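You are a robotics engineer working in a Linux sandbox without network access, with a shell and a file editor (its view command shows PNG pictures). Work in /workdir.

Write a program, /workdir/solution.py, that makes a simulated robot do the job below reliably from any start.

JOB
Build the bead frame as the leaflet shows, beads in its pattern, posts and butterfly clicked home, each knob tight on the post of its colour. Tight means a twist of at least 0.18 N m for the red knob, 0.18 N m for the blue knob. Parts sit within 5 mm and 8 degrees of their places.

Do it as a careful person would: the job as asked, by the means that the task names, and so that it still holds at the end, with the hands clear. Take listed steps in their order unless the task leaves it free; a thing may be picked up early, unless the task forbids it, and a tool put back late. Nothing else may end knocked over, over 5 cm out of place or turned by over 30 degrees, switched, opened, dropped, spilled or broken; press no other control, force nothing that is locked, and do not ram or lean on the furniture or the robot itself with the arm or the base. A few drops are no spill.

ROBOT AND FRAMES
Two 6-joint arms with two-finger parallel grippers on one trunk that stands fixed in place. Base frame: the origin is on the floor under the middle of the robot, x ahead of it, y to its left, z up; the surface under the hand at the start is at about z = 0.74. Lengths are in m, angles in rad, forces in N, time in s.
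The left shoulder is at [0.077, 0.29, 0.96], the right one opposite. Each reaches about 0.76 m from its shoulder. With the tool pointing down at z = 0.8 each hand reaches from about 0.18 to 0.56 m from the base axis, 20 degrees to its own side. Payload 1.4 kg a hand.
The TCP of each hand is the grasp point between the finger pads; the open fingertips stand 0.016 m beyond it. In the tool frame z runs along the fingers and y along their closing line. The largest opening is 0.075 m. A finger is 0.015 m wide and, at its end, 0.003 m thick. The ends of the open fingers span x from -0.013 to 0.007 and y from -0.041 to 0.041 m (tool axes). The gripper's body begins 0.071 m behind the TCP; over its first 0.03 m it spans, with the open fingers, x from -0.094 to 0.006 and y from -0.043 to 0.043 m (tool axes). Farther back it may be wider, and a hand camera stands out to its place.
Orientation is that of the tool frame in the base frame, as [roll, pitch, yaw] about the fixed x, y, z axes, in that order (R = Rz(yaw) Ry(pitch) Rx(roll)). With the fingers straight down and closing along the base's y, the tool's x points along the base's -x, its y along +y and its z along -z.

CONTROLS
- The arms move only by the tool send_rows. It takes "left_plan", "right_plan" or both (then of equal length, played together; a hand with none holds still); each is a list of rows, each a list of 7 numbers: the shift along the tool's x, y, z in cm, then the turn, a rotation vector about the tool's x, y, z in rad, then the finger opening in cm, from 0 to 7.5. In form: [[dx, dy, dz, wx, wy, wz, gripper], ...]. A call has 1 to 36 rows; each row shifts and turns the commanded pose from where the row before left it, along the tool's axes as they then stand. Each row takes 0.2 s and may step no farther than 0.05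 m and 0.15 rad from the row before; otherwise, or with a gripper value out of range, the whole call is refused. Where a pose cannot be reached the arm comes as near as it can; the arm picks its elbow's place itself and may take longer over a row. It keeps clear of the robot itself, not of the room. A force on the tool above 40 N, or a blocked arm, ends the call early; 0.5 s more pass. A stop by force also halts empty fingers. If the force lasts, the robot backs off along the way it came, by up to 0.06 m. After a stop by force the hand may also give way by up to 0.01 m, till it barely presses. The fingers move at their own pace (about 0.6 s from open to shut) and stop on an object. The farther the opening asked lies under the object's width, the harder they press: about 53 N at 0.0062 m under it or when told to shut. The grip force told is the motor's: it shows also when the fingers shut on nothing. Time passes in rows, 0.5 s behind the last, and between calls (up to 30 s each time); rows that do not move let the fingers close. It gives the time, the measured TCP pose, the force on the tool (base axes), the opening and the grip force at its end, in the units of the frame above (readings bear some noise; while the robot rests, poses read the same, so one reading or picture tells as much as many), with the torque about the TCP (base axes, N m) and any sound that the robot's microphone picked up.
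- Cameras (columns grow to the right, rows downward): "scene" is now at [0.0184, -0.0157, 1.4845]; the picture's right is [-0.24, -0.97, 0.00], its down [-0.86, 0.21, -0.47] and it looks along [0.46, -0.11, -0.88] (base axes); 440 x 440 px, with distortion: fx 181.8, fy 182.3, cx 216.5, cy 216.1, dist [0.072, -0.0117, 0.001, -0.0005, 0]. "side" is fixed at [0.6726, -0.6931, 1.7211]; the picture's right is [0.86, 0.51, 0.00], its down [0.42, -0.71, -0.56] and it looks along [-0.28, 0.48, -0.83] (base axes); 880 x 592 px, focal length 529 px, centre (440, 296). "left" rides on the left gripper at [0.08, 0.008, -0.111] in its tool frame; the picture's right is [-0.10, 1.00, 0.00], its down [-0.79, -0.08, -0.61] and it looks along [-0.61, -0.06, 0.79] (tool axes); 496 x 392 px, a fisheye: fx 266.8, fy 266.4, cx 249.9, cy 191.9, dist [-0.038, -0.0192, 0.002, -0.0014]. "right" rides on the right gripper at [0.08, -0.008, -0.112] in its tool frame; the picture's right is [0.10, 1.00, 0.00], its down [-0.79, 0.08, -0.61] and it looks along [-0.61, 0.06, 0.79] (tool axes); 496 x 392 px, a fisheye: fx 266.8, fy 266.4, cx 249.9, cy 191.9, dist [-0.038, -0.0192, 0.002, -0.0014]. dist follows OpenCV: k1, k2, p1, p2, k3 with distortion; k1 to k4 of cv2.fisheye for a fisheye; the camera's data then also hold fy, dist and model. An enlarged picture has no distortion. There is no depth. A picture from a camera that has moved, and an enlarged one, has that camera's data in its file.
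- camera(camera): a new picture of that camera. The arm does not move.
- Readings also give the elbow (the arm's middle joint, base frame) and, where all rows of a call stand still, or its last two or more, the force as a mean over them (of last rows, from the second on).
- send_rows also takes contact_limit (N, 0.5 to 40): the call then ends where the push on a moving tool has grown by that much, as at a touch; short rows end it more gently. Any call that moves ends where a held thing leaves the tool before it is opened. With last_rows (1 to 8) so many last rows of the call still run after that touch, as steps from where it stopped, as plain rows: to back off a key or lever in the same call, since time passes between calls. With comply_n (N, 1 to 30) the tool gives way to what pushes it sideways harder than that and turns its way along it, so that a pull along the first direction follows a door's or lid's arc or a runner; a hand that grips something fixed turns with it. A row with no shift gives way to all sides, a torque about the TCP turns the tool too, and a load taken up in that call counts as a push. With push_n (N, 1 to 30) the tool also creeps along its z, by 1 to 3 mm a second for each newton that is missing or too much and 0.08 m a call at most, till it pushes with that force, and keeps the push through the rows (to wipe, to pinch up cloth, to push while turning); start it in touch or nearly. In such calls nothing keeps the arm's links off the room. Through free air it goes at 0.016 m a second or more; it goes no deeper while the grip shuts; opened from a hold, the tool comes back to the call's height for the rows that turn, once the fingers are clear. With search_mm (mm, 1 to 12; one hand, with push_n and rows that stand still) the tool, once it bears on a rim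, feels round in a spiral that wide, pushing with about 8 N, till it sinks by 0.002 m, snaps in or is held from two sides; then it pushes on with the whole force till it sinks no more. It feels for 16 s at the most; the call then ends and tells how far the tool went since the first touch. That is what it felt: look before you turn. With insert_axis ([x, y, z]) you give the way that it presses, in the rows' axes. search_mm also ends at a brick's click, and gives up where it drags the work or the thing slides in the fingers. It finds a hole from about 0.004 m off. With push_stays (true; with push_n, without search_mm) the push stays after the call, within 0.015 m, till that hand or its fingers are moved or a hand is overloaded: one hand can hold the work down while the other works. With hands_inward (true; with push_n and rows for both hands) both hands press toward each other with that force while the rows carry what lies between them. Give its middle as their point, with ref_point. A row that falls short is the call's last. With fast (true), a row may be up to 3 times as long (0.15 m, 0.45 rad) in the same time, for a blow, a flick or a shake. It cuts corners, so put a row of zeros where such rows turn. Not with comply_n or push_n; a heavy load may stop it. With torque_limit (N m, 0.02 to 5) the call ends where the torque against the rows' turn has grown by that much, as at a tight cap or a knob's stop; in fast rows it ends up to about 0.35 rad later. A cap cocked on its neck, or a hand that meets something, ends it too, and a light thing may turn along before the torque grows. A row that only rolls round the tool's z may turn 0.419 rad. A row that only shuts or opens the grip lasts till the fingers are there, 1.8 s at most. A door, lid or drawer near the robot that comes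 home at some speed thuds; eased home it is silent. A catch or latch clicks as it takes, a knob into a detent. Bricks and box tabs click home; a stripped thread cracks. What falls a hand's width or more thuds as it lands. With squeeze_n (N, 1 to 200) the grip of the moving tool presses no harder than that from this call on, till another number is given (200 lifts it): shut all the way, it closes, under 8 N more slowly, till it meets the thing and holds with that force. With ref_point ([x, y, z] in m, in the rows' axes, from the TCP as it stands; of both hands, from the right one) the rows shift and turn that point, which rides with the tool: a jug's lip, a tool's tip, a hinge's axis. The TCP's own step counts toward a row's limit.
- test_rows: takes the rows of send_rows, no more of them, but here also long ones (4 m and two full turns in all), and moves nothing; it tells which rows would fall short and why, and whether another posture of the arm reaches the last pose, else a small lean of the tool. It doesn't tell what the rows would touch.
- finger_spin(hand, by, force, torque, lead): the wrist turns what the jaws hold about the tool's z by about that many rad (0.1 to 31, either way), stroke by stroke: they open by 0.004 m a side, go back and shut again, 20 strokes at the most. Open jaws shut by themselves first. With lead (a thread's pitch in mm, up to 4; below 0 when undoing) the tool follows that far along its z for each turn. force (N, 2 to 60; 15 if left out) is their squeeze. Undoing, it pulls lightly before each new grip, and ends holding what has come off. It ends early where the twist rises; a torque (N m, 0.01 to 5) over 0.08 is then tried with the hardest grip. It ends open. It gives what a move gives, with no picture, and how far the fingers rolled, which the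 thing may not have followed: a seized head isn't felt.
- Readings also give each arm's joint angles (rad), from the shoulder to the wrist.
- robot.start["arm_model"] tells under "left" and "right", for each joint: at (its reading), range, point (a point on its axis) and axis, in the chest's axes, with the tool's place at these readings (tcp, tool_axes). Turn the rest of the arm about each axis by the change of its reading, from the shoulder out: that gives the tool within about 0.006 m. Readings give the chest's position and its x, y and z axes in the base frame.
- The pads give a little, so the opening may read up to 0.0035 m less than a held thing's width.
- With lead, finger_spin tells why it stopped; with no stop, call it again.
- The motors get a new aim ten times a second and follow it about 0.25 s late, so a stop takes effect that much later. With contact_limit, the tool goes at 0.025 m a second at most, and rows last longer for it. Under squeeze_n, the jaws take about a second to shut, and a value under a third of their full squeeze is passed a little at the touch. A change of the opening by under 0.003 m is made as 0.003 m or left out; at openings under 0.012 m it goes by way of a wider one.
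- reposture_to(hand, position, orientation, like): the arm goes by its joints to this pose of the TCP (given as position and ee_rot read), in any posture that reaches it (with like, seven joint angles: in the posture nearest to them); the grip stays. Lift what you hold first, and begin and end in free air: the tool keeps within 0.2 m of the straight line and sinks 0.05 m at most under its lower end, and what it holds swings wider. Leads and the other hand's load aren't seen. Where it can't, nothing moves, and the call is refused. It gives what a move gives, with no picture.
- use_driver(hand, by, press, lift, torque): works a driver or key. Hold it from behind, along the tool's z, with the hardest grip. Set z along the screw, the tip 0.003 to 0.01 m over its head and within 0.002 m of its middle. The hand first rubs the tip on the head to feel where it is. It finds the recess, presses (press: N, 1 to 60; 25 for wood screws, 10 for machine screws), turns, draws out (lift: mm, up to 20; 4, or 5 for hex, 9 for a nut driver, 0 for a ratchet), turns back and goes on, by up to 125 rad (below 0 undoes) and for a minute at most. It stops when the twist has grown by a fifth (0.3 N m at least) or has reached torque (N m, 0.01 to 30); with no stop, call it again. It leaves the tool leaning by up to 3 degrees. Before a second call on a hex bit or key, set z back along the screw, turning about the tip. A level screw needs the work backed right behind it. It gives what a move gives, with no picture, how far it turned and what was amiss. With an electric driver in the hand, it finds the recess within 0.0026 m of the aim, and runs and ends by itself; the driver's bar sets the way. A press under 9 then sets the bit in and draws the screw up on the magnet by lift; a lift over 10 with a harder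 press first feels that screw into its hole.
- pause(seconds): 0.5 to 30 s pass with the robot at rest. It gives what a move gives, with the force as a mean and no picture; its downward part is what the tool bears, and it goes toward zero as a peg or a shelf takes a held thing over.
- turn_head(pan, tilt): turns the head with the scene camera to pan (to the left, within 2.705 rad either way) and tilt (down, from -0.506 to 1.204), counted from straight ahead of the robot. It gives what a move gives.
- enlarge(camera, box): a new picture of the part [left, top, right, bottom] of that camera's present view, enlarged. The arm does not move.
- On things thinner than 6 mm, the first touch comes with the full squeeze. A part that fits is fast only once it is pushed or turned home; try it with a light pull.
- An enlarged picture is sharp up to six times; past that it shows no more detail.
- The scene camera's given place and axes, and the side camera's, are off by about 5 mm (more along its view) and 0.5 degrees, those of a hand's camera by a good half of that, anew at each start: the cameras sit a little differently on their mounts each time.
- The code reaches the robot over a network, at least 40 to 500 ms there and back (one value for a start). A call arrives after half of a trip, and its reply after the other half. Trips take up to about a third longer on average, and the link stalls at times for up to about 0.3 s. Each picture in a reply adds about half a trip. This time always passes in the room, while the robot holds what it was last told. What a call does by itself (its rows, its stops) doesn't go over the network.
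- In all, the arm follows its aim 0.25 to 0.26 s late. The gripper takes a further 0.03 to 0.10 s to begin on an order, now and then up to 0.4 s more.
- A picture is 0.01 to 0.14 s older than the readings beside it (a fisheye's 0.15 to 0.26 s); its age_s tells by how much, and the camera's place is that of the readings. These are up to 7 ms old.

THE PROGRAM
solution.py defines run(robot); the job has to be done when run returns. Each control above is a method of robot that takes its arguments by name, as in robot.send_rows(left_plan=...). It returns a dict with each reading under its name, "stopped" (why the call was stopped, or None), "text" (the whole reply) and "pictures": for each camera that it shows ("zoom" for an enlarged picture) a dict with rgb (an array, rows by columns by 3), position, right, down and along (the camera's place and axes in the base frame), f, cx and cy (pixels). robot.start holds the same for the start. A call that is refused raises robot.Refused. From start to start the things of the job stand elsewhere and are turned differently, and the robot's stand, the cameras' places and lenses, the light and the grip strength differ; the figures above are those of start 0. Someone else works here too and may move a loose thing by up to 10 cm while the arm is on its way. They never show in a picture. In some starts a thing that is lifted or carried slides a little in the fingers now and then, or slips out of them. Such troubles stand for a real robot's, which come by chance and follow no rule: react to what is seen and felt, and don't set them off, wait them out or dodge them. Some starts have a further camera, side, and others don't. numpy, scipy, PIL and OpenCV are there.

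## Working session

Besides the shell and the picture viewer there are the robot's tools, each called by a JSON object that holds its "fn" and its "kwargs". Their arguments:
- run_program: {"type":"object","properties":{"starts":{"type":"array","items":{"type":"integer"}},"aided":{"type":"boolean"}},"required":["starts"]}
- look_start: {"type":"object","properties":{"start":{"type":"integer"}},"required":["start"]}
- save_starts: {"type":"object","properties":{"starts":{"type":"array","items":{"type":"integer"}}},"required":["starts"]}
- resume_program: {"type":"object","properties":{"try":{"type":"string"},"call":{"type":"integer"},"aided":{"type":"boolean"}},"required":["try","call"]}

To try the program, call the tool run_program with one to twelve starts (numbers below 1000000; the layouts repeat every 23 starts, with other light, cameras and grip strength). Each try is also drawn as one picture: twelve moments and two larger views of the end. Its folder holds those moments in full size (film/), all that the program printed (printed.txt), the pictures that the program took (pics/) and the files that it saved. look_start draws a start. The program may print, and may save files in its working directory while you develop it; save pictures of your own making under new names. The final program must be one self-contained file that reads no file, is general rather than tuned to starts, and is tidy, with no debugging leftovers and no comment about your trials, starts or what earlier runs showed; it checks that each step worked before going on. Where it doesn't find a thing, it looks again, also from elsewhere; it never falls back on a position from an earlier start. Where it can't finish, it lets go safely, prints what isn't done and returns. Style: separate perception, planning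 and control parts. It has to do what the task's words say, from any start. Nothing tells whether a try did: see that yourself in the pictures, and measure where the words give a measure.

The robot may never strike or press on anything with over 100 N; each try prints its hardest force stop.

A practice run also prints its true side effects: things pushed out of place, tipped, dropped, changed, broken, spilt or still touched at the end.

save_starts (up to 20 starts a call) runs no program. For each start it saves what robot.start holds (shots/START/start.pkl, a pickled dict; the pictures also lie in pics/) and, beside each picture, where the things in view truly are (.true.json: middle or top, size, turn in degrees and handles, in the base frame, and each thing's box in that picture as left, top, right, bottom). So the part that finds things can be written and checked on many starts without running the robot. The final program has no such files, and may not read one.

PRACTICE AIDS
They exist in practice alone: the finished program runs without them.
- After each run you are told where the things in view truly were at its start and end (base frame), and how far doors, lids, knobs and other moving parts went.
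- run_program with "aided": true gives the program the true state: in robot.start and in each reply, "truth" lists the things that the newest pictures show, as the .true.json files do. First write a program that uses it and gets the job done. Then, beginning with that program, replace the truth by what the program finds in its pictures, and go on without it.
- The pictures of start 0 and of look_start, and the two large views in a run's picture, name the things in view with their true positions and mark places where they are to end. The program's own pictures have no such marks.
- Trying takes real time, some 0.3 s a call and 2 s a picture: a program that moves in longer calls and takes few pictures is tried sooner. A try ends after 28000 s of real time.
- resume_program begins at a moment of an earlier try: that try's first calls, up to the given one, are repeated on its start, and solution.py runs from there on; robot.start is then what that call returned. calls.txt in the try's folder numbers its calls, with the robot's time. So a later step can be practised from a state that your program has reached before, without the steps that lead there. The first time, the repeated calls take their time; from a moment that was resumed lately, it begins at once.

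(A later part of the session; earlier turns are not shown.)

```bash
cd /workdir && cat src/f_planning.py
```

```text
# ======================================================================================
# Planning: clearances, paths, grasps, and where to put things.
# ======================================================================================

ROOMY, TIGHT = 0.013, 0.0015             # clearance in free moves, and the least next to a part
SPARE = 0.009                            # between an open finger and the part it is about to take
JOINT_LEVERS = np.array([0.45, 0.45, 0.35, 0.22, 0.16, 0.12])
FINGER_SKIN = np.vstack([skin(gripper_solids(0)[2:3], 0.006), skin(gripper_solids(0)[3:4], 0.010)])
HAND_SKIN = {hand: np.vstack([skin(PALM, 0.013), skin(camera_solids(hand), 0.008)]) for hand in SIDES}
TRUNK = {hand: trunk_bodies(hand) for hand in SIDES}


def strain(model, tools):
    """A cost for tool poses that bring joints near the ends of their ranges; infinite beyond them."""
    margin = model.slack(model.solve(tools))
    return np.where(margin > 0.05, 3 * np.clip(1 - margin / 0.3, 0, 1) ** 2, np.inf)


def raised(poses, height):
    return shift(z=height) @ poses


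class Room:
    """What one arm has to keep clear of, with its fingers so far open and perhaps a load (thing, pose in the tool)."""

    def __init__(self, model, things, opening, load=None, margin=ROOMY):
        self.model, self.margin, self.far = model, margin, margin + 0.012
        finger = FINGER_SKIN + Y * opening / 2
        self.points = np.vstack([finger, finger * (1, -1, 1), HAND_SKIN[model.hand]]
                                + ([apply(load[1], load[0].shape.skin)] if load else []))
        self.bodies = bodies_of(things) + TRUNK[model.hand]
        boxes = np.array([apply(pose, solid.bounds) for pose, solid in self.bodies])
        self.low, self.high = boxes.min(1) - self.far, boxes.max(1) + self.far

    def clearance(self, joints):
        """The distance to the nearest obstacle for each posture."""
        tools, (_, elbow, end, wrist, motor) = forward(self.model.hand, joints)
        links = [elbow + (end - elbow) * t for t in (0.3, 0.5, 0.7, 0.85, 1)] + [(end + wrist) / 2, wrist, motor]
        tools, links = self.model.root @ tools, apply(self.model.root, np.stack(links, 1))
        least = np.full(len(joints), self.far)
        for points, radius in ((apply(tools, self.points), 0.0), (links, 0.053)):
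            low, high = points.min(1) - radius, points.max(1) + radius
            least = np.minimum(least, low[:, 2] - TABLE)
            close = ((low[None] < self.high[:, None]) & (high[None] > self.low[:, None])).all(-1)
            for i in np.flatnonzero(close.any(1)):
                (pose, solid), rows = self.bodies[i], np.flatnonzero(close[i])
                some = points[rows]
                row, column = np.nonzero(((some > self.low[i] - radius) & (some < self.high[i] + radius)).all(-1))
                np.minimum.at(least, rows[row], solid.distance(apply(inverse(pose), some[row, column])) - radius)
        return least

    def clearance_at(self, tools):
        """The same for tool poses; negative where one is out of reach."""
        joints = self.model.solve(np.reshape(tools, (-1, 4, 4)))
        return np.where(self.model.slack(joints) > 0.03, self.clearance(joints), -1)

    def way_out(self, tool, least=0.03, ways=None):
        """The end of a straight move from a tight place into the open, or None."""
        back = -tool[:3, 2]
        steps = np.r_[0, 0.006, np.arange(0.012, 0.14, 0.012)]
        for way in ways or (back, Z, unit(back + Z), unit(back + tool[:3, 0]), tool[:3, 0]):
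            tools = np.array([frame(way * step) @ tool for step in steps])
            clear = self.clearance_at(tools[:7])
            if not (clear[-1] > ROOMY and least <= steps[6]) and clear[1:].min() > 0:
                clear = np.r_[clear, self.clearance_at(tools[7:])]
            passable = np.cumprod(clear >= min(clear[0] - 0.0005, 0.003)) > 0
            free = np.flatnonzero(passable & (clear > ROOMY) & (steps[:len(clear)] >= least))
            if len(free):
                return tools[free[0]]
        return None

    def path(self, start, goal):
        """Postures that lead from start to goal through the open, or None."""
        ends = self.clearance(np.array([start, goal])) - 0.001

        def free(joints):
            allowed = np.full(len(joints), self.margin)
            for end, clear in zip((start, goal), ends):
                away = np.linalg.norm((joints - end) * JOINT_LEVERS, axis=1)
                allowed = np.minimum(allowed, clear + 0.03 * away + 0.12 * np.maximum(away - 0.08, 0))
            return self.clearance(joints) >= allowed

        def passable(a, b):
            joints = np.linspace(a, b, int(np.linalg.norm((a - b) * JOINT_LEVERS) / 0.010) + 2)
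            return free(joints[2::5]).all() and free(joints).all() if len(joints) > 2 else True

        if passable(start, goal):
            return np.array([start, goal])
        random = np.random.default_rng(0)
        nodes, verdicts = np.array([start, goal]), {(0, 1): False}
        exits = self.model.solve(np.array([
            frame(way * step) @ tool for tool in self.model.tool(nodes) for step in (0.03, 0.06, 0.09)
            for way in (Z, -tool[:3, 2], tool[:3, 0], -tool[:3, 0], unit(Z + tool[:3, 0]), unit(Z - tool[:3, 0]))]))
        nodes = np.vstack([nodes, exits[(self.model.slack(exits) > 0.05) & free(exits)]])
        for scatter in (0.15, 0.25, 0.35, 0.5, 0.7):
            more = start + (goal - start) * np.clip(random.uniform(-0.2, 1.2, (90, 1)), 0, 1)
            more = more + random.normal(size=more.shape) * scatter * (0.7, 1, 1, 1, 0.5, 1)
            more = more[self.model.slack(more) > 0.1]
            nodes = np.vstack([nodes, more[self.clearance(more) > self.margin + 0.005]]) if len(more) else nodes
            lengths = np.linalg.norm((nodes[:, None] - nodes) * JOINT_LEVERS, axis=2) + 0.02
            for _ in range(70):
                for (i, j), good in verdicts.items():
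                    lengths[i, j] = lengths[j, i] = lengths[i, j] * good
                before = dijkstra(lengths, indices=0, return_predecessors=True)[1]
                if before[1] < 0:
                    break
                route = [1]
                while route[0] != 0:
                    route.insert(0, before[route[0]])
                for edge in (tuple(sorted(pair)) for pair in zip(route, route[1:])):
                    if edge not in verdicts:
                        verdicts[edge] = passable(nodes[edge[0]], nodes[edge[1]])
                    if not verdicts[edge]:
                        break
                else:
                    return nodes[route]
        return None


@functools.lru_cache
def grasps_of(kind):
    """All ways to hold a part: the tool's poses in its frame, the widths between the pads, and costs."""
    poses, widths, costs = [], [], []
    angles = np.arange(0, 360, 5) * DEG
    for (point, axis, width, cost), sign in itertools.product(SHAPES[kind].pinches, (1, -1)):
        down = -Z if abs(axis[2]) < 0.5 else X
        axes = np.c_[np.cross(sign * axis, down), sign * axis, down] @ spins(1, angles)
        for short, extra in ((0, 0), (0.005, 0.4), (0.009, 1.5), (0.0125, 3)):
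            poses += [frame(point - short * a[:, 2], a) for a in axes]
            widths += [width] * len(axes)
            costs += [cost + extra] * len(axes)
    poses, costs = np.array(poses), np.array(costs)
    if SHAPES[kind].centre[2] > 0.05:                           # the camera should see past a tall part to its foot
        eyes = unit(apply(poses, CAMERA_PLACE[None])[:, 0])
        costs += 4 * np.clip(1 - np.hypot(eyes[:, 0], eyes[:, 1]) / 0.3, 0, 1)
    return poses, np.array(widths), costs


def slant_cost(tools):
    slant = np.arccos(np.clip(-tools[..., 2, 2], -1, 1))
    return np.where(slant < 70 * DEG, slant ** 2, np.inf)


class Goal:
    """Where a part is to go: its equal end poses, how far above them it comes in, and how far it may slide down."""

    def __init__(self, poses, rise, slide=0.0, upright_tool=False, costs=None):
        self.poses, self.rise, self.slide, self.upright_tool = np.array(poses), rise, slide, upright_tool
        self.costs = np.zeros(len(poses)) if costs is None else np.array(costs)


class Transfer:
    """A plan to take a thing with one hand and bring it to one of a goal's poses."""

    def __init__(self, cost, hand, thing, grasp, width, end):
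        self.cost, self.hand, self.thing, self.grasp, self.width, self.end = cost, hand, thing, grasp, width, end


def opening_for(width, spare=SPARE):
    return min(WIDEST, width + 2 * spare)


def lift_height(thing):
    """How far a thing must rise to come free of the table, or of the stand it is in."""
    in_stand = thing.kind in STAND_DEPTH and lean(thing.pose) < 0.5
    return STAND_DEPTH[thing.kind] + 0.016 if in_stand else 0.024


def tightness(clearance):
    return 3 * max(0, 1 - clearance / 0.008) ** 2 if clearance > TIGHT else np.inf


class Planner:
    """Chooses hand and grasp for one thing among the others."""

    def __init__(self, models, thing, others):
        self.models, self.thing, self.others = models, thing, others
        self.grasps, self.widths, self.costs = grasps_of(thing.kind)
        self.taking, self.placing = {}, {}

    def taking_cost(self, hand, index):
        """The cost of the tightness around a grasp where the thing is now."""
        if (hand, index) not in self.taking:
            tool, width = self.thing.pose @ self.grasps[index], self.widths[index]
            room = Room(self.models[hand], self.others + [self.thing], opening_for(width))
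            cost = tightness(room.clearance_at(tool)[0] + (0.002 if width > 0.058 else 0))
            if cost < np.inf:
                lifted = between(tool, raised(tool, lift_height(self.thing)), 2)
                if Room(self.models[hand], self.others, width).clearance_at(lifted).min() < TIGHT or room.way_out(tool) is None:
                    cost = np.inf
            self.taking[hand, index] = cost
        return self.taking[hand, index]

    def descent(self, hand, grasp, width, end, goal):
        """The cost of bringing the thing down to an end pose, and how far above it the hand has to let go."""
        tool = end @ grasp
        key = (hand, width, goal.rise) + tuple(np.round(tool[:3].ravel(), 4) + 0.0)
        if key not in self.placing:
            heights = np.linspace(goal.rise + 0.008, 0, int(goal.rise / 0.008) + 2)
            room = Room(self.models[hand], self.others, opening_for(width, 0.005))
            clear = room.clearance_at(np.array([raised(tool, h) for h in heights]))
            limits = np.where(heights <= goal.slide, 0.005, TIGHT) if goal.slide else TIGHT
            count = int(np.cumprod(clear > limits).sum())
            cost, above = np.inf, heights[max(count - 1, 0)]
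            if count and above <= goal.slide:
                placed = Thing(self.thing.kind, end)
                if Room(self.models[hand], self.others + [placed], opening_for(width, 0.005)).way_out(raised(tool, above), 0.01) is not None:
                    cost = tightness(clear[:count].min()) + 25 * above
            self.placing[key] = cost, above
        return self.placing[key]

    def end_costs(self, hand, grasps, goal):
        """The costs of posture for each grasp (rows) at each of the goal's poses (columns)."""
        tools = goal.poses[None] @ grasps[:, None]
        costs = slant_cost(tools) + goal.costs
        if goal.upright_tool:
            costs[-tools[..., 2, 2] < np.cos(3 * DEG)] = np.inf
        some = np.isfinite(costs)
        costs[some] += np.maximum(*(strain(self.models[hand], raised(tools[some], h)) for h in (goal.slide, goal.rise + 0.012)))
        return costs

    def transfer(self, goal, hands=SIDES, effort=250):
        """The best direct way to bring the thing to the goal, or None."""
        options = []
        tools = self.thing.pose @ self.grasps
        for hand in hands:
            costs = self.costs + slant_cost(tools)
            usable = np.flatnonzero(np.isfinite(costs) & (tools[:, 2, 3] + 0.016 * tools[:, 2, 2] > TABLE + TIGHT))
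            costs[usable] += np.maximum(*(strain(self.models[hand], raised(tools[usable], h)) for h in (0, lift_height(self.thing))))
            usable = usable[np.isfinite(costs[usable])]
            totals = costs[usable, None] + self.end_costs(hand, self.grasps[usable], goal)
            options += [(totals[i, j], hand, usable[i], j) for i, j in zip(*np.nonzero(np.isfinite(totals)))]
        best, spent = None, len(self.taking) + len(self.placing)
        for cost, hand, index, j in sorted(options):
            work = len(self.taking) + len(self.placing) - spent
            if best and (cost + 25 * max(0, goal.slide - 0.04) > best.cost - 0.1 or work > effort / 3) or work > effort:
                break
            cost += self.taking_cost(hand, index)
            if cost < (best.cost if best else np.inf):
                cost += self.descent(hand, self.grasps[index], self.widths[index], goal.poses[j], goal)[0]
                if cost < (best.cost if best else np.inf):
                    best = Transfer(cost, hand, self.thing, self.grasps[index], self.widths[index], goal.poses[j])
        return best

    def best_end(self, hand, grasp, width, goal):
        """The goal's pose that suits a thing already held by this grasp, or None."""
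        costs = self.end_costs(hand, grasp[None], goal)[0]
        totals = [(costs[j] + self.descent(hand, grasp, width, goal.poses[j], goal)[0], j)
                  for j in np.argsort(costs)[:16] if costs[j] < np.inf]
        return goal.poses[min(totals)[1]] if totals and min(totals)[0] < np.inf else None


HOVER = 0.008                            # a part waits this far above the place where it first touches
RAIL_SEAT = BASE_TOP - TENON + POST_TOP
ROD_TOP = BASE_TOP - ROD_DEPTH + ROD_LENGTH
KNOB_REACH = 0.355                       # from the shoulder, for a hand that points straight down on a knob


class Step:
    """One part to build in: its seat on the base, and how far it goes down from its first touch."""

    def __init__(self, kind, x, z, depth, slide=0.0):
        self.kind, self.seat, self.depth, self.slide = kind, shift(x, 0, z), depth, slide

    def goal(self, base):
        return Goal(base @ self.seat @ SHAPES[self.kind].twins, self.depth + HOVER, self.slide, "knob" in self.kind)


def building_steps(pattern):
    """The leaflet's steps in their order."""
    steps = [Step("rod", x, BASE_TOP - ROD_DEPTH, ROD_DEPTH) for x in ROD_PLACES]
    for layer, kinds in enumerate(pattern):
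        z = BASE_TOP + layer * BEAD_HEIGHT
        steps += [Step(kind, x, z, ROD_TOP - z, ROD_TOP - z - 0.025) for kind, x in zip(kinds, ROD_PLACES)]
    steps += [Step(colour + " post", x, BASE_TOP - TENON, TENON) for colour, x in POST_PLACES.items()]
    steps += [Step("rail", 0, RAIL_SEAT, STUD_TOP - POST_TOP)]
    steps += [Step(colour + " knob", x, RAIL_SEAT + RAIL_HEIGHT, STUD_TOP - POST_TOP - RAIL_HEIGHT)
              for colour, x in POST_PLACES.items()]
    return steps + [Step("butterfly", 0, RAIL_SEAT + RAIL_HEIGHT - PEG, PEG)]


def reaches(models, points):
    """The level distances of points from the left and the right shoulder."""
    return np.stack([model.reach(points) for model in models.values()], -1)


class Floor:
    """A map of how far each cell of the table is from each thing, and from the table's edge."""

    def __init__(self, things, table):
        self.things, self.table = things, table
        self.distances = [self.distance_map(thing) for thing in things]

    @staticmethod
    def cells(points):
        return (points[..., :2] - MAP_CORNER) / CELL

    def distance_map(self, thing):
        free = np.ones(MAP_SIZE[::-1], np.float32)
        for pose, solid in thing.bodies():
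            hull = cv2.convexHull(self.cells(apply(pose, solid.corners)).astype(np.float32))
            paint(MAP_SIZE, hull[:, 0], 0, free)
        return cv2.distanceTransform(free.astype(np.uint8), cv2.DIST_L2, 5) * CELL

    def room(self, shape, poses):
        """For each pose of the shape: its distance from each thing, and from the table's edge."""
        level = shape.skin[np.unique(np.round(apply(poses[0], shape.skin)[:, :2] / 0.012), axis=0, return_index=True)[1]]
        points = apply(poses, level)[..., :2]
        column, row = np.moveaxis(np.clip(np.round(self.cells(points)).astype(int), 0, np.array(MAP_SIZE) - 1), -1, 0)
        edge = np.minimum(points - self.table[0], self.table[1] - points).min((1, 2))
        return np.array([distance[row, column].min(1) for distance in self.distances]).T, edge


def building_sites(models, base, things, table):
    """Poses for the base from which the arms can do every step, the best first, each with the things in its way."""
    others = [thing for thing in things if thing is not base]
    poses = np.array([flat(x, y, yaw * DEG) for yaw in (90, 75, 105, 60, 120) for x in np.arange(0.28, 0.401, 0.01)
                      for y in np.arange(-0.34, 0.341, 0.015)])
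    poses = poses @ turn(Z * np.pi * (base.pose[1, 0] < 0))
    floor = Floor(others, table)
    room, edge = floor.room(base.shape, poses)
    fixed = np.array([thing.kind in ("stand", "leaflet") or thing.kind in STAND_DEPTH for thing in others])
    in_way = (room < np.where(fixed, 0.015, 0.020)) | (floor.room(SHAPES["rail"], poses)[0] < 0.06) & ~fixed
    posts = reaches(models, apply(poses, np.outer(list(POST_PLACES.values()), X)))
    rods = reaches(models, apply(poses, np.outer(ROD_PLACES, X))).max(1)
    costs = in_way.sum(1) + 2 * np.abs(poses[:, 0, 0]) + 30 * np.clip(posts.min(2).max(1) - 0.325, 0, 1)
    costs += 40 * np.clip(0.035 - edge, 0, 1) + 40 * np.clip(0.05 - room[:, fixed].min(1), 0, 1)
    for thing in others:
        taking = reaches(models, thing.centre)
        placing = posts.max(1) if "post" in thing.kind else rods
        if thing.kind not in ("stand", "leaflet") and "knob" not in thing.kind:
            effort = 5 * np.clip(taking - 0.55, 0, 1) + 5 * np.clip(placing - 0.42, 0, 1)
            costs += np.minimum(np.where((taking < 0.68) & (placing < 0.60), effort, np.inf).min(1), 1.5 + 3 * (thing.kind in STAND_DEPTH))
    costs[(edge < 0.012) | (in_way & fixed).any(1) | (posts.min(2).max(1) > KNOB_REACH) | (posts.min((1, 2)) < 0.22)] = np.inf
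    return [(poses[i], [thing for thing, hit in zip(others, in_way[i]) if hit]) for i in np.argsort(costs) if costs[i] < np.inf]


def stopover(models, thing, others, table, goal, keep_clear=()):
    """A transfer to a free place on the table from which the thing can go on to the goal, or at least nearer to that."""
    shape, planner = thing.shape, Planner(models, thing, others)
    floor = Floor(others + list(keep_clear), table)
    places = np.array([(x, y) for x in np.arange(0.22, 0.62, 0.02) for y in np.arange(-0.8, 0.6, 0.02)])
    tall = np.array([apply(other.pose, other.shape.corners)[:, 2].max() > TABLE + 0.06 or other in keep_clear
                     for other in floor.things])
    target = reaches(models, goal.poses[0, :3, 3])
    onward = (np.abs(reaches(models, places) - 0.34) * 8 + 10 * np.clip(target - (KNOB_REACH if goal.upright_tool else 0.47), 0, 1) * (
        10 if goal.upright_tool else 1)).min(1)
    giving = (8 * np.clip(reaches(models, places) - 0.42, 0, 1) + 100 * (reaches(models, places) > 0.66) + 20 * np.clip(
        reaches(models, thing.centre) - max(0.6, reaches(models, thing.centre).min()), 0, 1)).min(1)
    fallback = None
    for rest in sorted((rest for rest in shape.rests if lean(rest) < lean(thing.pose) + 0.5 or len(shape.rests) == 1), key=lean):
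        round_ = lean(rest) < 0.1 and shape.order > 4
        yaws = np.arange(0, 360 / shape.order if lean(rest) < 0.1 else 360, 30) * DEG
        options = []
        for yaw in yaws[:1] if round_ else yaws:
            poses = np.array([shift(*place) for place in places]) @ flat(0, 0, yaw) @ rest
            room, edge = floor.room(shape, poses)
            costs = onward + giving + np.linalg.norm(places - thing.centre[:2], axis=1)
            costs += 60 * np.clip(np.where(tall, 0.075, 0.04) - room, 0, 1).max(1) + 50 * np.clip(0.06 - edge, 0, 1)
            costs[(room < np.where(tall, 0.03, 0.02)).any(1) | (edge < 0.015)] = np.inf
            for _ in range(8):
                options.append((costs.min(), poses[np.argmin(costs)]))
                costs[np.linalg.norm(places - places[np.argmin(costs)], axis=1) < 0.05] = np.inf
        for cost, pose in sorted(options, key=lambda option: option[0])[:16]:
            plan = cost < 50 and planner.transfer(Goal(pose @ shape.twins, 0.02), effort=80)
            if plan and Planner(models, Thing(thing.kind, pose), others + list(keep_clear)).transfer(goal, effort=80):
                return plan
            fallback = fallback or plan
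    return fallback or None


def lookouts(room, points, things, count, farthest=0.45):
    """Varied postures in the open from which the hand's camera sees most of the points."""
    random, target = np.random.default_rng(0), points.mean(0)
    joints = random.uniform((-1.2, -0.2, 0.8, 0.2, 1.2, -1.5), (1.2, 1.3, 2.2, 1.4, 1.95, 1.5), (6000, 6))
    tools = room.model.tool(joints)
    cameras = tools @ room.model.mount
    rays = target - cameras[:, :3, 3]
    distances = np.linalg.norm(rays, axis=1)
    good = ((unit(rays) * cameras[:, :3, 2]).sum(1) > np.cos(32 * DEG)) & (unit(rays)[:, 2] < -0.5) & (distances > 0.16)
    good &= (tools[:, 2, 2] < -0.6) & (tools[:, 0, 3] > 0.2)
    good = np.flatnonzero(good & (distances < max(farthest, np.min(distances[good], initial=9) + 0.1)))[:250]
    good = good[room.clearance(joints[good]) > room.margin + 0.005] if len(good) else good
    hand, shares = gripper_solids(WIDEST), []
    for i in good:
        seen = unit(apply(inverse(cameras[i]), points))[:, 2] > np.cos(42 * DEG)
        shares.append((seen & ~hidden(cameras[i, :3, 3], points, [(tools[i], s) for s in hand] + bodies_of(things))).mean())
    chosen, shares = [], np.array(shares)
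    while len(chosen) < count and shares.max(initial=0) > 0.3:
        apart = np.min([np.linalg.norm((joints[good] - other) * (1, 1, 1, 1, 1, 0.5), axis=1) for other in chosen], 0) if chosen else 0
        best = np.argmax((2 * np.minimum(shares, 0.8) - 2 * distances[good] + np.minimum(apart, 1.0)) - 9 * (shares <= 0.3))
        chosen.append(joints[good[best]])
        shares[best] = 0
    return chosen


def showing_pose(room, tool, load, things, across_base):
    """A pose near the tool's from which the camera sees the load against a background of another colour."""
    options = []
    for offset in (0, 0.04, -0.04, 0.065, -0.065):
        pose = frame(offset * across_base) @ tool
        if room.clearance_at(between(tool, pose, 6)).min() > 0.008:
            view = View(np.zeros((400, 400, 3)), 200, (200, 200), pose @ room.model.mount, [(pose, s) for s in gripper_solids(load.width)])
            points = outline(view, Thing(load.thing.kind, pose @ load.pose).bodies(), bodies_of(things) + view.blinds)[0]
            low = points[:, 2] < (pose @ load.pose)[2, 3] + 0.02
            options.append(((len(points) + 5 * low.sum()) * (1 - 2 * abs(offset)), offset))
    return frame(max(options, default=(0, 0))[1] * across_base) @ tool
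```

```bash
cd /workdir && cat src/g_control.py src/h_workshop.py
```

```text
# ======================================================================================
# Control: the arms and the cameras.
# ======================================================================================

class Trouble(Exception):
    """A step went wrong in a way that a new look may mend."""


def read_pose(reply, hand):
    return frame(reply[hand + "_position"], Rotation.from_euler("xyz", reply[hand + "_ee_rot"]).as_matrix())


class Arm:
    """One arm. Its methods take true poses; the commands are given in terms of the readings."""

    def __init__(self, robot, hand):
        self.robot, self.hand, self.load = robot, hand, None
        self.note(robot.start)
        self.model = ArmModel(hand, inverse(self.reading) @ given_pose(robot.start["pictures"][hand]))
        self.command, self.trim = self.reading, np.zeros(6)
        self.opening = WIDEST

    def note(self, reply):
        self.reading, self.width = read_pose(reply, self.hand), reply[self.hand + "_width"]
        if self.load:
            self.load.thing.pose = self.pose @ self.load.pose

    @property
    def joints(self):
        return self.model.true_joints(solve_joints(self.hand, self.reading))

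    @property
    def pose(self):
        return self.model.tool(self.joints)

    @property
    def parked(self):
        return np.abs(self.joints - PARKED).max() < 0.15

    def rows_to(self, commands):
        rows = []
        for command in commands:
            step = inverse(self.command) @ command
            rows.append([float(v) for v in (*step[:3, 3] * 100, *rotation_vector(step[:3, :3]), self.opening * 100)])
            self.command = command
        return rows

    def finish(self, reply, astray=False):
        """Takes in a reply; where the robot went its own way, later rows start from where it is."""
        self.note(reply)
        if astray or reply["stopped"]:
            self.command, self.trim = self.reading, np.zeros(6)
        if self.load and self.opening == 0 and self.width < self.load.width - 0.008:
            raise Trouble(f"the {self.load.thing.kind} has slipped out of the {self.hand} hand")
        return reply

    def send(self, commands, **options):
        for first in range(0, len(commands), 36):
            reply = self.robot.send_rows(**{self.hand + "_plan": self.rows_to(commands[first:first + 36])}, **options)
            self.finish(reply, astray="push_n" in options or gap(read_pose(reply, self.hand), self.command)[0] > 0.025)
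            if reply["stopped"]:
                break
        return reply

    def commands_along(self, route):
        """A command for each row of a move through postures, slowing down at each of them."""
        commands = []
        for a, b in zip(route, route[1:]):
            fine = np.linspace(0, 1, 40)
            tools = forward(self.hand, a + (b - a) * fine[:, None])[0]
            turns = np.linalg.norm(rotation_vector(np.swapaxes(tools[:-1, :3, :3], 1, 2) @ tools[1:, :3, :3]), axis=1)
            rows = np.maximum(np.linalg.norm(np.diff(tools[:, :3, 3], axis=0), axis=1) / 0.04, turns / 0.125)
            rows = np.r_[0, np.cumsum(np.maximum(rows, np.abs(b - a).max() / 39 / 0.2))] + 1e-9 * fine
            count = int(rows[-1] + 2.2)
            speeds = np.minimum(1, np.minimum(np.arange(count), np.arange(count)[::-1]) * 0.5 + 0.4)
            shares = np.interp(np.cumsum(speeds) / speeds.sum() * rows[-1], rows, fine)
            commands += list(self.model.reading(a + (b - a) * shares[:, None]))
        return commands

    def follow(self, route):
        self.command, self.trim = self.reading, np.zeros(6)
        reply = self.send(self.commands_along(route))
        if reply["stopped"] or gap(self.pose, self.model.tool(route[-1]))[0] > 0.025:
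            raise Trouble(f"the {self.hand} arm was held up on its way ({reply['stopped']})")

    def glide(self, *poses, step=0.014, **options):
        """Moves in straight lines through the poses."""
        commands, last = [], self.command
        for pose in poses:
            joints = self.model.solve(pose)
            if self.model.slack(joints) < 0:
                raise Trouble(f"a pose is out of the {self.hand} arm's reach")
            command = nudged(self.model.reading(joints), self.trim)
            distance, angle = gap(command, last)
            commands += list(between(last, command, int(max(distance / step, angle / 0.08)) + 1))
            last = command
        return self.send(commands, **options)

    def creep(self, *poses):
        """Moves through poses one call at a time, making up for friction and load from what the readings show."""
        for pose in poses:
            self.glide(pose)
            limit = np.repeat((0.03, 0.08), 3)
            miss = difference(pose, self.pose)
            self.trim = np.clip(self.trim + miss * np.where(np.abs(miss) > 0.1 * limit, 0.9, 0.6), -limit, limit)

    def fingers(self, opening):
        self.opening = opening
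        return self.send([self.command])

    def press(self, force, search=None, rows=5):
        """Pushes straight down with this force, feeling round for a hole if search (mm) is given."""
        options = {"search_mm": search} if search else {}
        axis = [float(v) for v in -self.pose[2, :3]]
        return self.send([self.command] * rows, push_n=force, insert_axis=axis, **options)


class Load:
    """A thing in a hand: its pose in the tool frame, and its width between the pads."""

    def __init__(self, thing, pose, width):
        self.thing, self.pose, self.width = thing, pose, width


class Cameras:
    def __init__(self, robot, arms):
        self.robot, self.arms = robot, arms
        self.lenses = {name: robot.start["pictures"][name] for name in GREY_PATCH}
        self.gains = {name: white_balance(name, picture) for name, picture in self.lenses.items()}
        self.calibration = Calibration({hand: arm.model for hand, arm in arms.items()})
        self.head = given_pose(self.lenses["scene"])

    def turn_head(self, pan, tilt):
        self.robot.turn_head(pan=pan, tilt=tilt)
        self.head = given_pose(self.robot.camera(camera="scene")["pictures"]["scene"])

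    def pose(self, name):
        reading = self.head if name == "scene" else solve_joints(name, self.arms[name].reading)
        return self.calibration.camera_pose(name, reading)

    def close_ups(self, name, bodies, others, most=4):
        """Sharp views that together show most of the visible outline of the bodies."""
        lens, arm = self.lenses[name], self.arms.get(name)
        blinds = [(arm.pose, solid) for solid in gripper_solids(arm.width)] if arm else []
        points = outline(View(np.zeros((520, 520, 3)), 200, (260, 260), self.pose(name), blinds), bodies, others + blinds)[0]
        pixels = lens_pixels(lens, apply(inverse(self.pose(name)), points))
        left = ((pixels > 5) & (pixels < np.array(lens["rgb"].shape[1::-1]) - 5)).all(1)
        tiles, views = np.abs(pixels[:, None] - pixels).max(2) < (75 if arm else 40), []
        while len(views) < most and left.sum() > 8 and (tiles & left).sum(1).max() > 8:
            tile = tiles[np.argmax((tiles & left).sum(1))] & left
            views.append(self.look(name, points[tile], 0.006))
            left &= ~tile
        return views

    def look(self, name, points, pad=0.0):
        """An enlarged view of the points, with pad metres to spare around them."""
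        lens, local = self.lenses[name], apply(inverse(self.pose(name)), points)
        size = np.array(lens["rgb"].shape[1::-1])
        pixels = np.clip(lens_pixels(lens, local), 0, size)
        half = np.ptp(pixels, axis=0).max() / 2 + pad * lens["f"] / np.linalg.norm(local, axis=1).mean()
        half = int(np.clip(half, size.max() / 12 + 1, size.min() / 2))
        middle = np.clip((pixels.min(0) + pixels.max(0)) / 2, half, size - half).astype(int)
        for _ in range(3):
            picture = self.robot.enlarge(camera=name, box=[int(v) for v in (*middle - half, *middle + half)])["pictures"]["zoom"]
            reading, blinds = given_pose(picture), []
            if name == "scene":
                break
            arm = self.arms[name]
            before, arm.reading = arm.reading, reading @ inverse(arm.model.given_mount)
            reading = solve_joints(name, arm.reading)
            blinds = [(arm.pose, solid) for solid in gripper_solids(arm.width)]
            if gap(before, arm.reading)[0] < 0.0005:
                break
        view = View(picture["rgb"] * self.gains[name], picture["f"], (picture["cx"] - 0.5, picture["cy"] - 0.5),
                    self.calibration.camera_pose(name, reading), blinds)
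        view.reading = reading
        return view
# ======================================================================================
# The workshop: the looks and moves that every step is made of.
# ======================================================================================

def box_corners(low, high):
    return np.array(list(itertools.product(*zip(low, high))), float)


def corners_of(thing):
    return apply(thing.pose, np.vstack([solid.bounds for solid in thing.shape.solids]))


def nearest_twin(thing, pose):
    """The turn that leaves the thing looking the same and brings it nearest to the pose."""
    twins = thing.shape.twins
    if thing.shape.order > 4:
        twins = twins[::thing.shape.order]
        rest = inverse(thing.pose)[None] @ pose
        twins = np.array([twin @ turn(Z * heading(inverse(twin) @ rest[0])) for twin in twins])
    return min(twins, key=lambda twin: gap(thing.pose @ twin, pose)[1])


class Workshop:
    """Knows what is where on the table, and handles single things."""

    def __init__(self, robot):
        self.robot = robot
        self.arms = {hand: Arm(robot, hand) for hand in SIDES}
        self.models = {hand: arm.model for hand, arm in self.arms.items()}
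        self.cameras = Cameras(robot, self.arms)
        self.things, self.table, self.base, self.pattern = [], None, None, None
        self.margin = 0.035

    def others(self, *things):
        return [thing for thing in self.things if thing not in things]

    def loose(self, kind):
        return [thing for thing in self.things if thing.kind == kind and thing.seat is None]

    def room(self, arm):
        if arm.load:
            return Room(arm.model, self.others(arm.load.thing), arm.width, (arm.load.thing, arm.load.pose), self.margin)
        return Room(arm.model, self.things, max(arm.width, arm.opening), None, self.margin)

    # ---- moving ----

    def travel(self, arm, joints):
        for other in self.arms.values():
            if other is not arm:
                self.park(other)
        route = self.room(arm).path(arm.joints, joints)
        if route is None:
            raise Trouble(f"there is no clear way for the {arm.hand} arm")
        arm.follow(route)

    def park(self, arm):
        if not arm.parked:
            route = self.room(arm).path(arm.joints, PARKED)
            if route is None:
                raise Trouble(f"there is no clear way to park the {arm.hand} arm")
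            arm.follow(route)

    def back_away(self, arm, least=0.01):
        way = self.room(arm).way_out(arm.pose, least)
        if way is not None:
            arm.glide(way)

    # ---- looking ----

    def view_from_above(self):
        for arm in self.arms.values():
            self.park(arm)
        tiles = [box_corners((x, y, TABLE), (x + 0.42, y + 0.42, TABLE)) for x in (0.1, 0.5) for y in (-1.0, -0.6, -0.2, 0.2)]
        return top_view([self.cameras.look("scene", tile, 0.01) for tile in tiles])

    def read_leaflet(self):
        tiles = [box_corners((0.6, y, TABLE), (0.8, y + 0.6, TABLE + 0.3)) for y in (-0.75, -0.2)]
        axes = LOOKING_DOWN @ turn(X * 50 * DEG)[:3, :3]
        pose, _ = find_leaflet(stitch([self.cameras.look("scene", tile) for tile in tiles], axes, 600, (450, 220), (850, 420)))
        halves = [apply(pose @ SHEET_POSE, box_corners((0, y, 0), (0, y + SHEET[0] / 2, SHEET[1]))) for y in (-SHEET[0] / 2, 0)]
        views = [self.cameras.look("scene", half, 0.02) for half in halves]
        return read_pattern(stitch(views, axes, 1000, (750, 350), (1400, 700)), pose)

    def first_look(self):
        for arm in self.arms.values():
            arm.follow(np.array([arm.joints, np.r_[arm.joints[0], PARKED[1:]], PARKED]))
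        self.cameras.turn_head(-0.15, 1.0)
        self.pattern, pose = self.read_leaflet()
        top = self.view_from_above()
        self.table = find_table(top)
        self.things = find_kit(top, [Thing("leaflet", flat(*pose[:2, 3], heading(pose)))], self.table)
        self.base = self.loose("base")[0]

    def look_again(self):
        """Drops the loose things that have left their places, and finds them anew."""
        top = self.view_from_above()
        kept = [thing for thing in self.things if thing.seat is not None or thing.kind in ("leaflet", "base")
                or still_there(top, thing, self.others(thing))]
        self.things = find_kit(top, kept, self.table, fallen=True)

    def calibrate(self, count):
        """Shows the base to all cameras, to learn how the arms and the cameras truly stand."""
        base, calibration = self.base, self.cameras.calibration
        calibration.new_place(base.pose)
        others = bodies_of(self.others(base))
        for arm in self.arms.values():
            self.park(arm)
        view = self.cameras.look("scene", corners_of(base), 0.02)
        fit = fit_outline([view], base.shape.solids, base.pose, spread(base.pose, [0.01] * 3, [0.03] * 3), others)
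        calibration.add("scene", view, fit)
        for arm in self.arms.values():
            todo = lookouts(self.room(arm), apply(base.pose, base.shape.skin[::25]), self.others(base), count)
            while todo:
                self.travel(arm, todo.pop(int(np.argmin([np.abs(joints - arm.joints).max() for joints in todo]))))
                view = self.cameras.look(arm.hand, corners_of(base), 0.04)
                doubt = spread(base.pose, [0.012] * 3, [0.05] * 3, pivot=view.eye)
                start = rough_match(view, base.shape.solids, base.pose, doubt, others)
                fit = fit_outline([view], base.shape.solids, base.pose, doubt, others, 16.0, start)
                if fit.support > 0.5:
                    calibration.add(arm.hand, view, fit)
                    base.pose = calibration.solve()

    def measure(self, name, solids, pose, others, doubts, turns=(0,)):
        """Fits solids to a new view, within the first of the doubts that will do, and then to close-ups if it is coarse."""
        corners = apply(pose, np.vstack([solid.bounds for solid in solids]))
        view, best = self.cameras.look(name, corners, 0.014), None
        for doubt in doubts:
            fit = locate(view, solids, pose, doubt, others, turns)
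            if best is None or fit.support > best[0].support + 0.1:
                best = fit, doubt
            if best[0].support > 0.75:
                break
        fit, doubt = best
        if fit.support < 0.5 or fit.seen < 15:
            return None
        if view.focal < 1.8 * self.cameras.lenses[name]["f"]:
            return self.refine(name, solids, pose, others, doubt, fit.pose, fit.pose)
        return fit.pose

    def refine(self, name, solids, pose, others, doubt, start, otherwise=None):
        views = self.cameras.close_ups(name, [(start, solid) for solid in solids], others)
        fit = views and fit_outline(views, solids, pose, doubt, others, 8.0, start)
        return fit.pose if fit and fit.support > 0.55 else otherwise

    def examine(self, name, thing, *doubts):
        """The thing's pose in a new view of the place where it should be, or None."""
        turns = np.array([0, 1, -1]) * 15 * DEG if "knob" in thing.kind else (0,)
        pose = self.measure(name, thing.shape.details, thing.pose, bodies_of(self.others(thing)), doubts, turns)
        return None if pose is None else pose @ nearest_twin(Thing(thing.kind, pose), thing.pose)

    def find_again(self, arm, thing):
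        """Measures a resting thing with the hand's camera; false if it is not seen about where it was."""
        tilt = 0.05 if thing.kind in STAND_DEPTH else 0.01
        pose = self.examine(arm.hand, thing, spread(thing.pose, (0.003, 0.003, 0.002), (0.006, 0.006, 0.06), pivot=thing.centre),
                            spread(thing.pose, (0.007, 0.007, 0.003), (tilt, tilt, 0.2), pivot=thing.centre))
        if pose is not None:
            thing.pose = pose
        return pose is not None

    def viewpoints(self, arm, thing, count=2):
        """Pauses where the arm is, and then at further places from which its camera sees the thing."""
        yield
        points = apply(thing.pose, thing.shape.skin[::len(thing.shape.skin) // 40 + 1])
        for joints in lookouts(self.room(arm), points, self.others(thing), count, 0.3):
            self.travel(arm, joints)
            yield

    def check_load(self, arm):
        """Measures how the load sits between the fingers."""
        load, tool = arm.load, arm.pose
        pose = self.examine(arm.hand, load.thing, *(
            spread(load.thing.pose, (slide, 0.001, 0.7 * slide), (0.008, 8 * slide, 0.008), tool[:3, :3], tool[:3, 3])
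            for slide in (0.002, 0.006, 0.015)))
        if pose is not None:
            load.thing.pose, load.pose = pose, inverse(arm.pose) @ pose
        return pose is not None

    def set_base(self, pose):
        self.base.pose = pose
        for thing in self.things:
            if thing.seat is not None:
                thing.pose = pose @ thing.seat

    def check_frame(self, arm, just_seen=False):
        """Measures the base, with the posts and the rail if they are on it, in the hand's camera."""
        firm = [thing for thing in self.things if thing.seat is not None and thing.kind.endswith(("post", "rail"))]
        solids = self.base.shape.solids + [Solid(apply(thing.seat, solid.corners), solid.colour)
                                           for thing in firm for solid in thing.shape.details]
        others, level = bodies_of(self.others(self.base, *firm)), flat(*self.base.pose[:2, 3], heading(self.base.pose))
        doubt = spread(level, (0.004, 0.004, 0.002), (0.006, 0.006, 0.015))
        pose = self.refine(arm.hand, solids, level, others, doubt, self.base.pose) if just_seen else None
        if pose is None:
            pose = self.measure(arm.hand, solids, level, others, [doubt])
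        if pose is not None:
            self.set_base(pose)
        return pose is not None

    # ---- handling ----

    def take(self, plan):
        arm, thing = self.arms[plan.hand], plan.thing
        arm.fingers(opening_for(plan.width))
        standoff = self.room(arm).way_out(thing.pose @ plan.grasp)
        approach = inverse(thing.pose @ plan.grasp) @ standoff
        self.travel(arm, arm.model.solve(standoff))
        before = thing.centre
        if not self.find_again(arm, thing) or np.linalg.norm(thing.centre - before) > 0.012:
            raise Trouble(f"the {thing.kind} is not where it was seen")
        tool = thing.pose @ plan.grasp
        arm.creep(tool @ approach, *between(tool @ approach, tool, 4)[1:])
        arm.fingers(0)
        if abs(arm.width + 0.0015 - plan.width) > 0.005:
            raise Trouble(f"the {arm.hand} hand has missed the {thing.kind}")
        arm.load = Load(thing, inverse(tool) @ thing.pose, plan.width)
        arm.glide(raised(tool, lift_height(thing)), step=0.01)
        return arm

    def let_go(self, arm):
        """Opens the fingers a little and backs away."""
        load, arm.load = arm.load, None
        arm.fingers(opening_for(load.width, 0.005))
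        self.back_away(arm, 0.03)
        return load.thing

    def put_down(self, arm, pose):
        thing = arm.load.thing
        self.travel(arm, arm.model.solve(raised(pose, 0.028) @ inverse(arm.load.pose)))
        self.check_load(arm)
        tool = pose @ inverse(arm.load.pose)
        arm.creep(raised(tool, 0.016), raised(tool, 0.008))
        arm.glide(raised(tool, -0.002), step=0.005)
        thing = self.let_go(arm)
        thing.pose = pose
        self.find_again(arm, thing)
```

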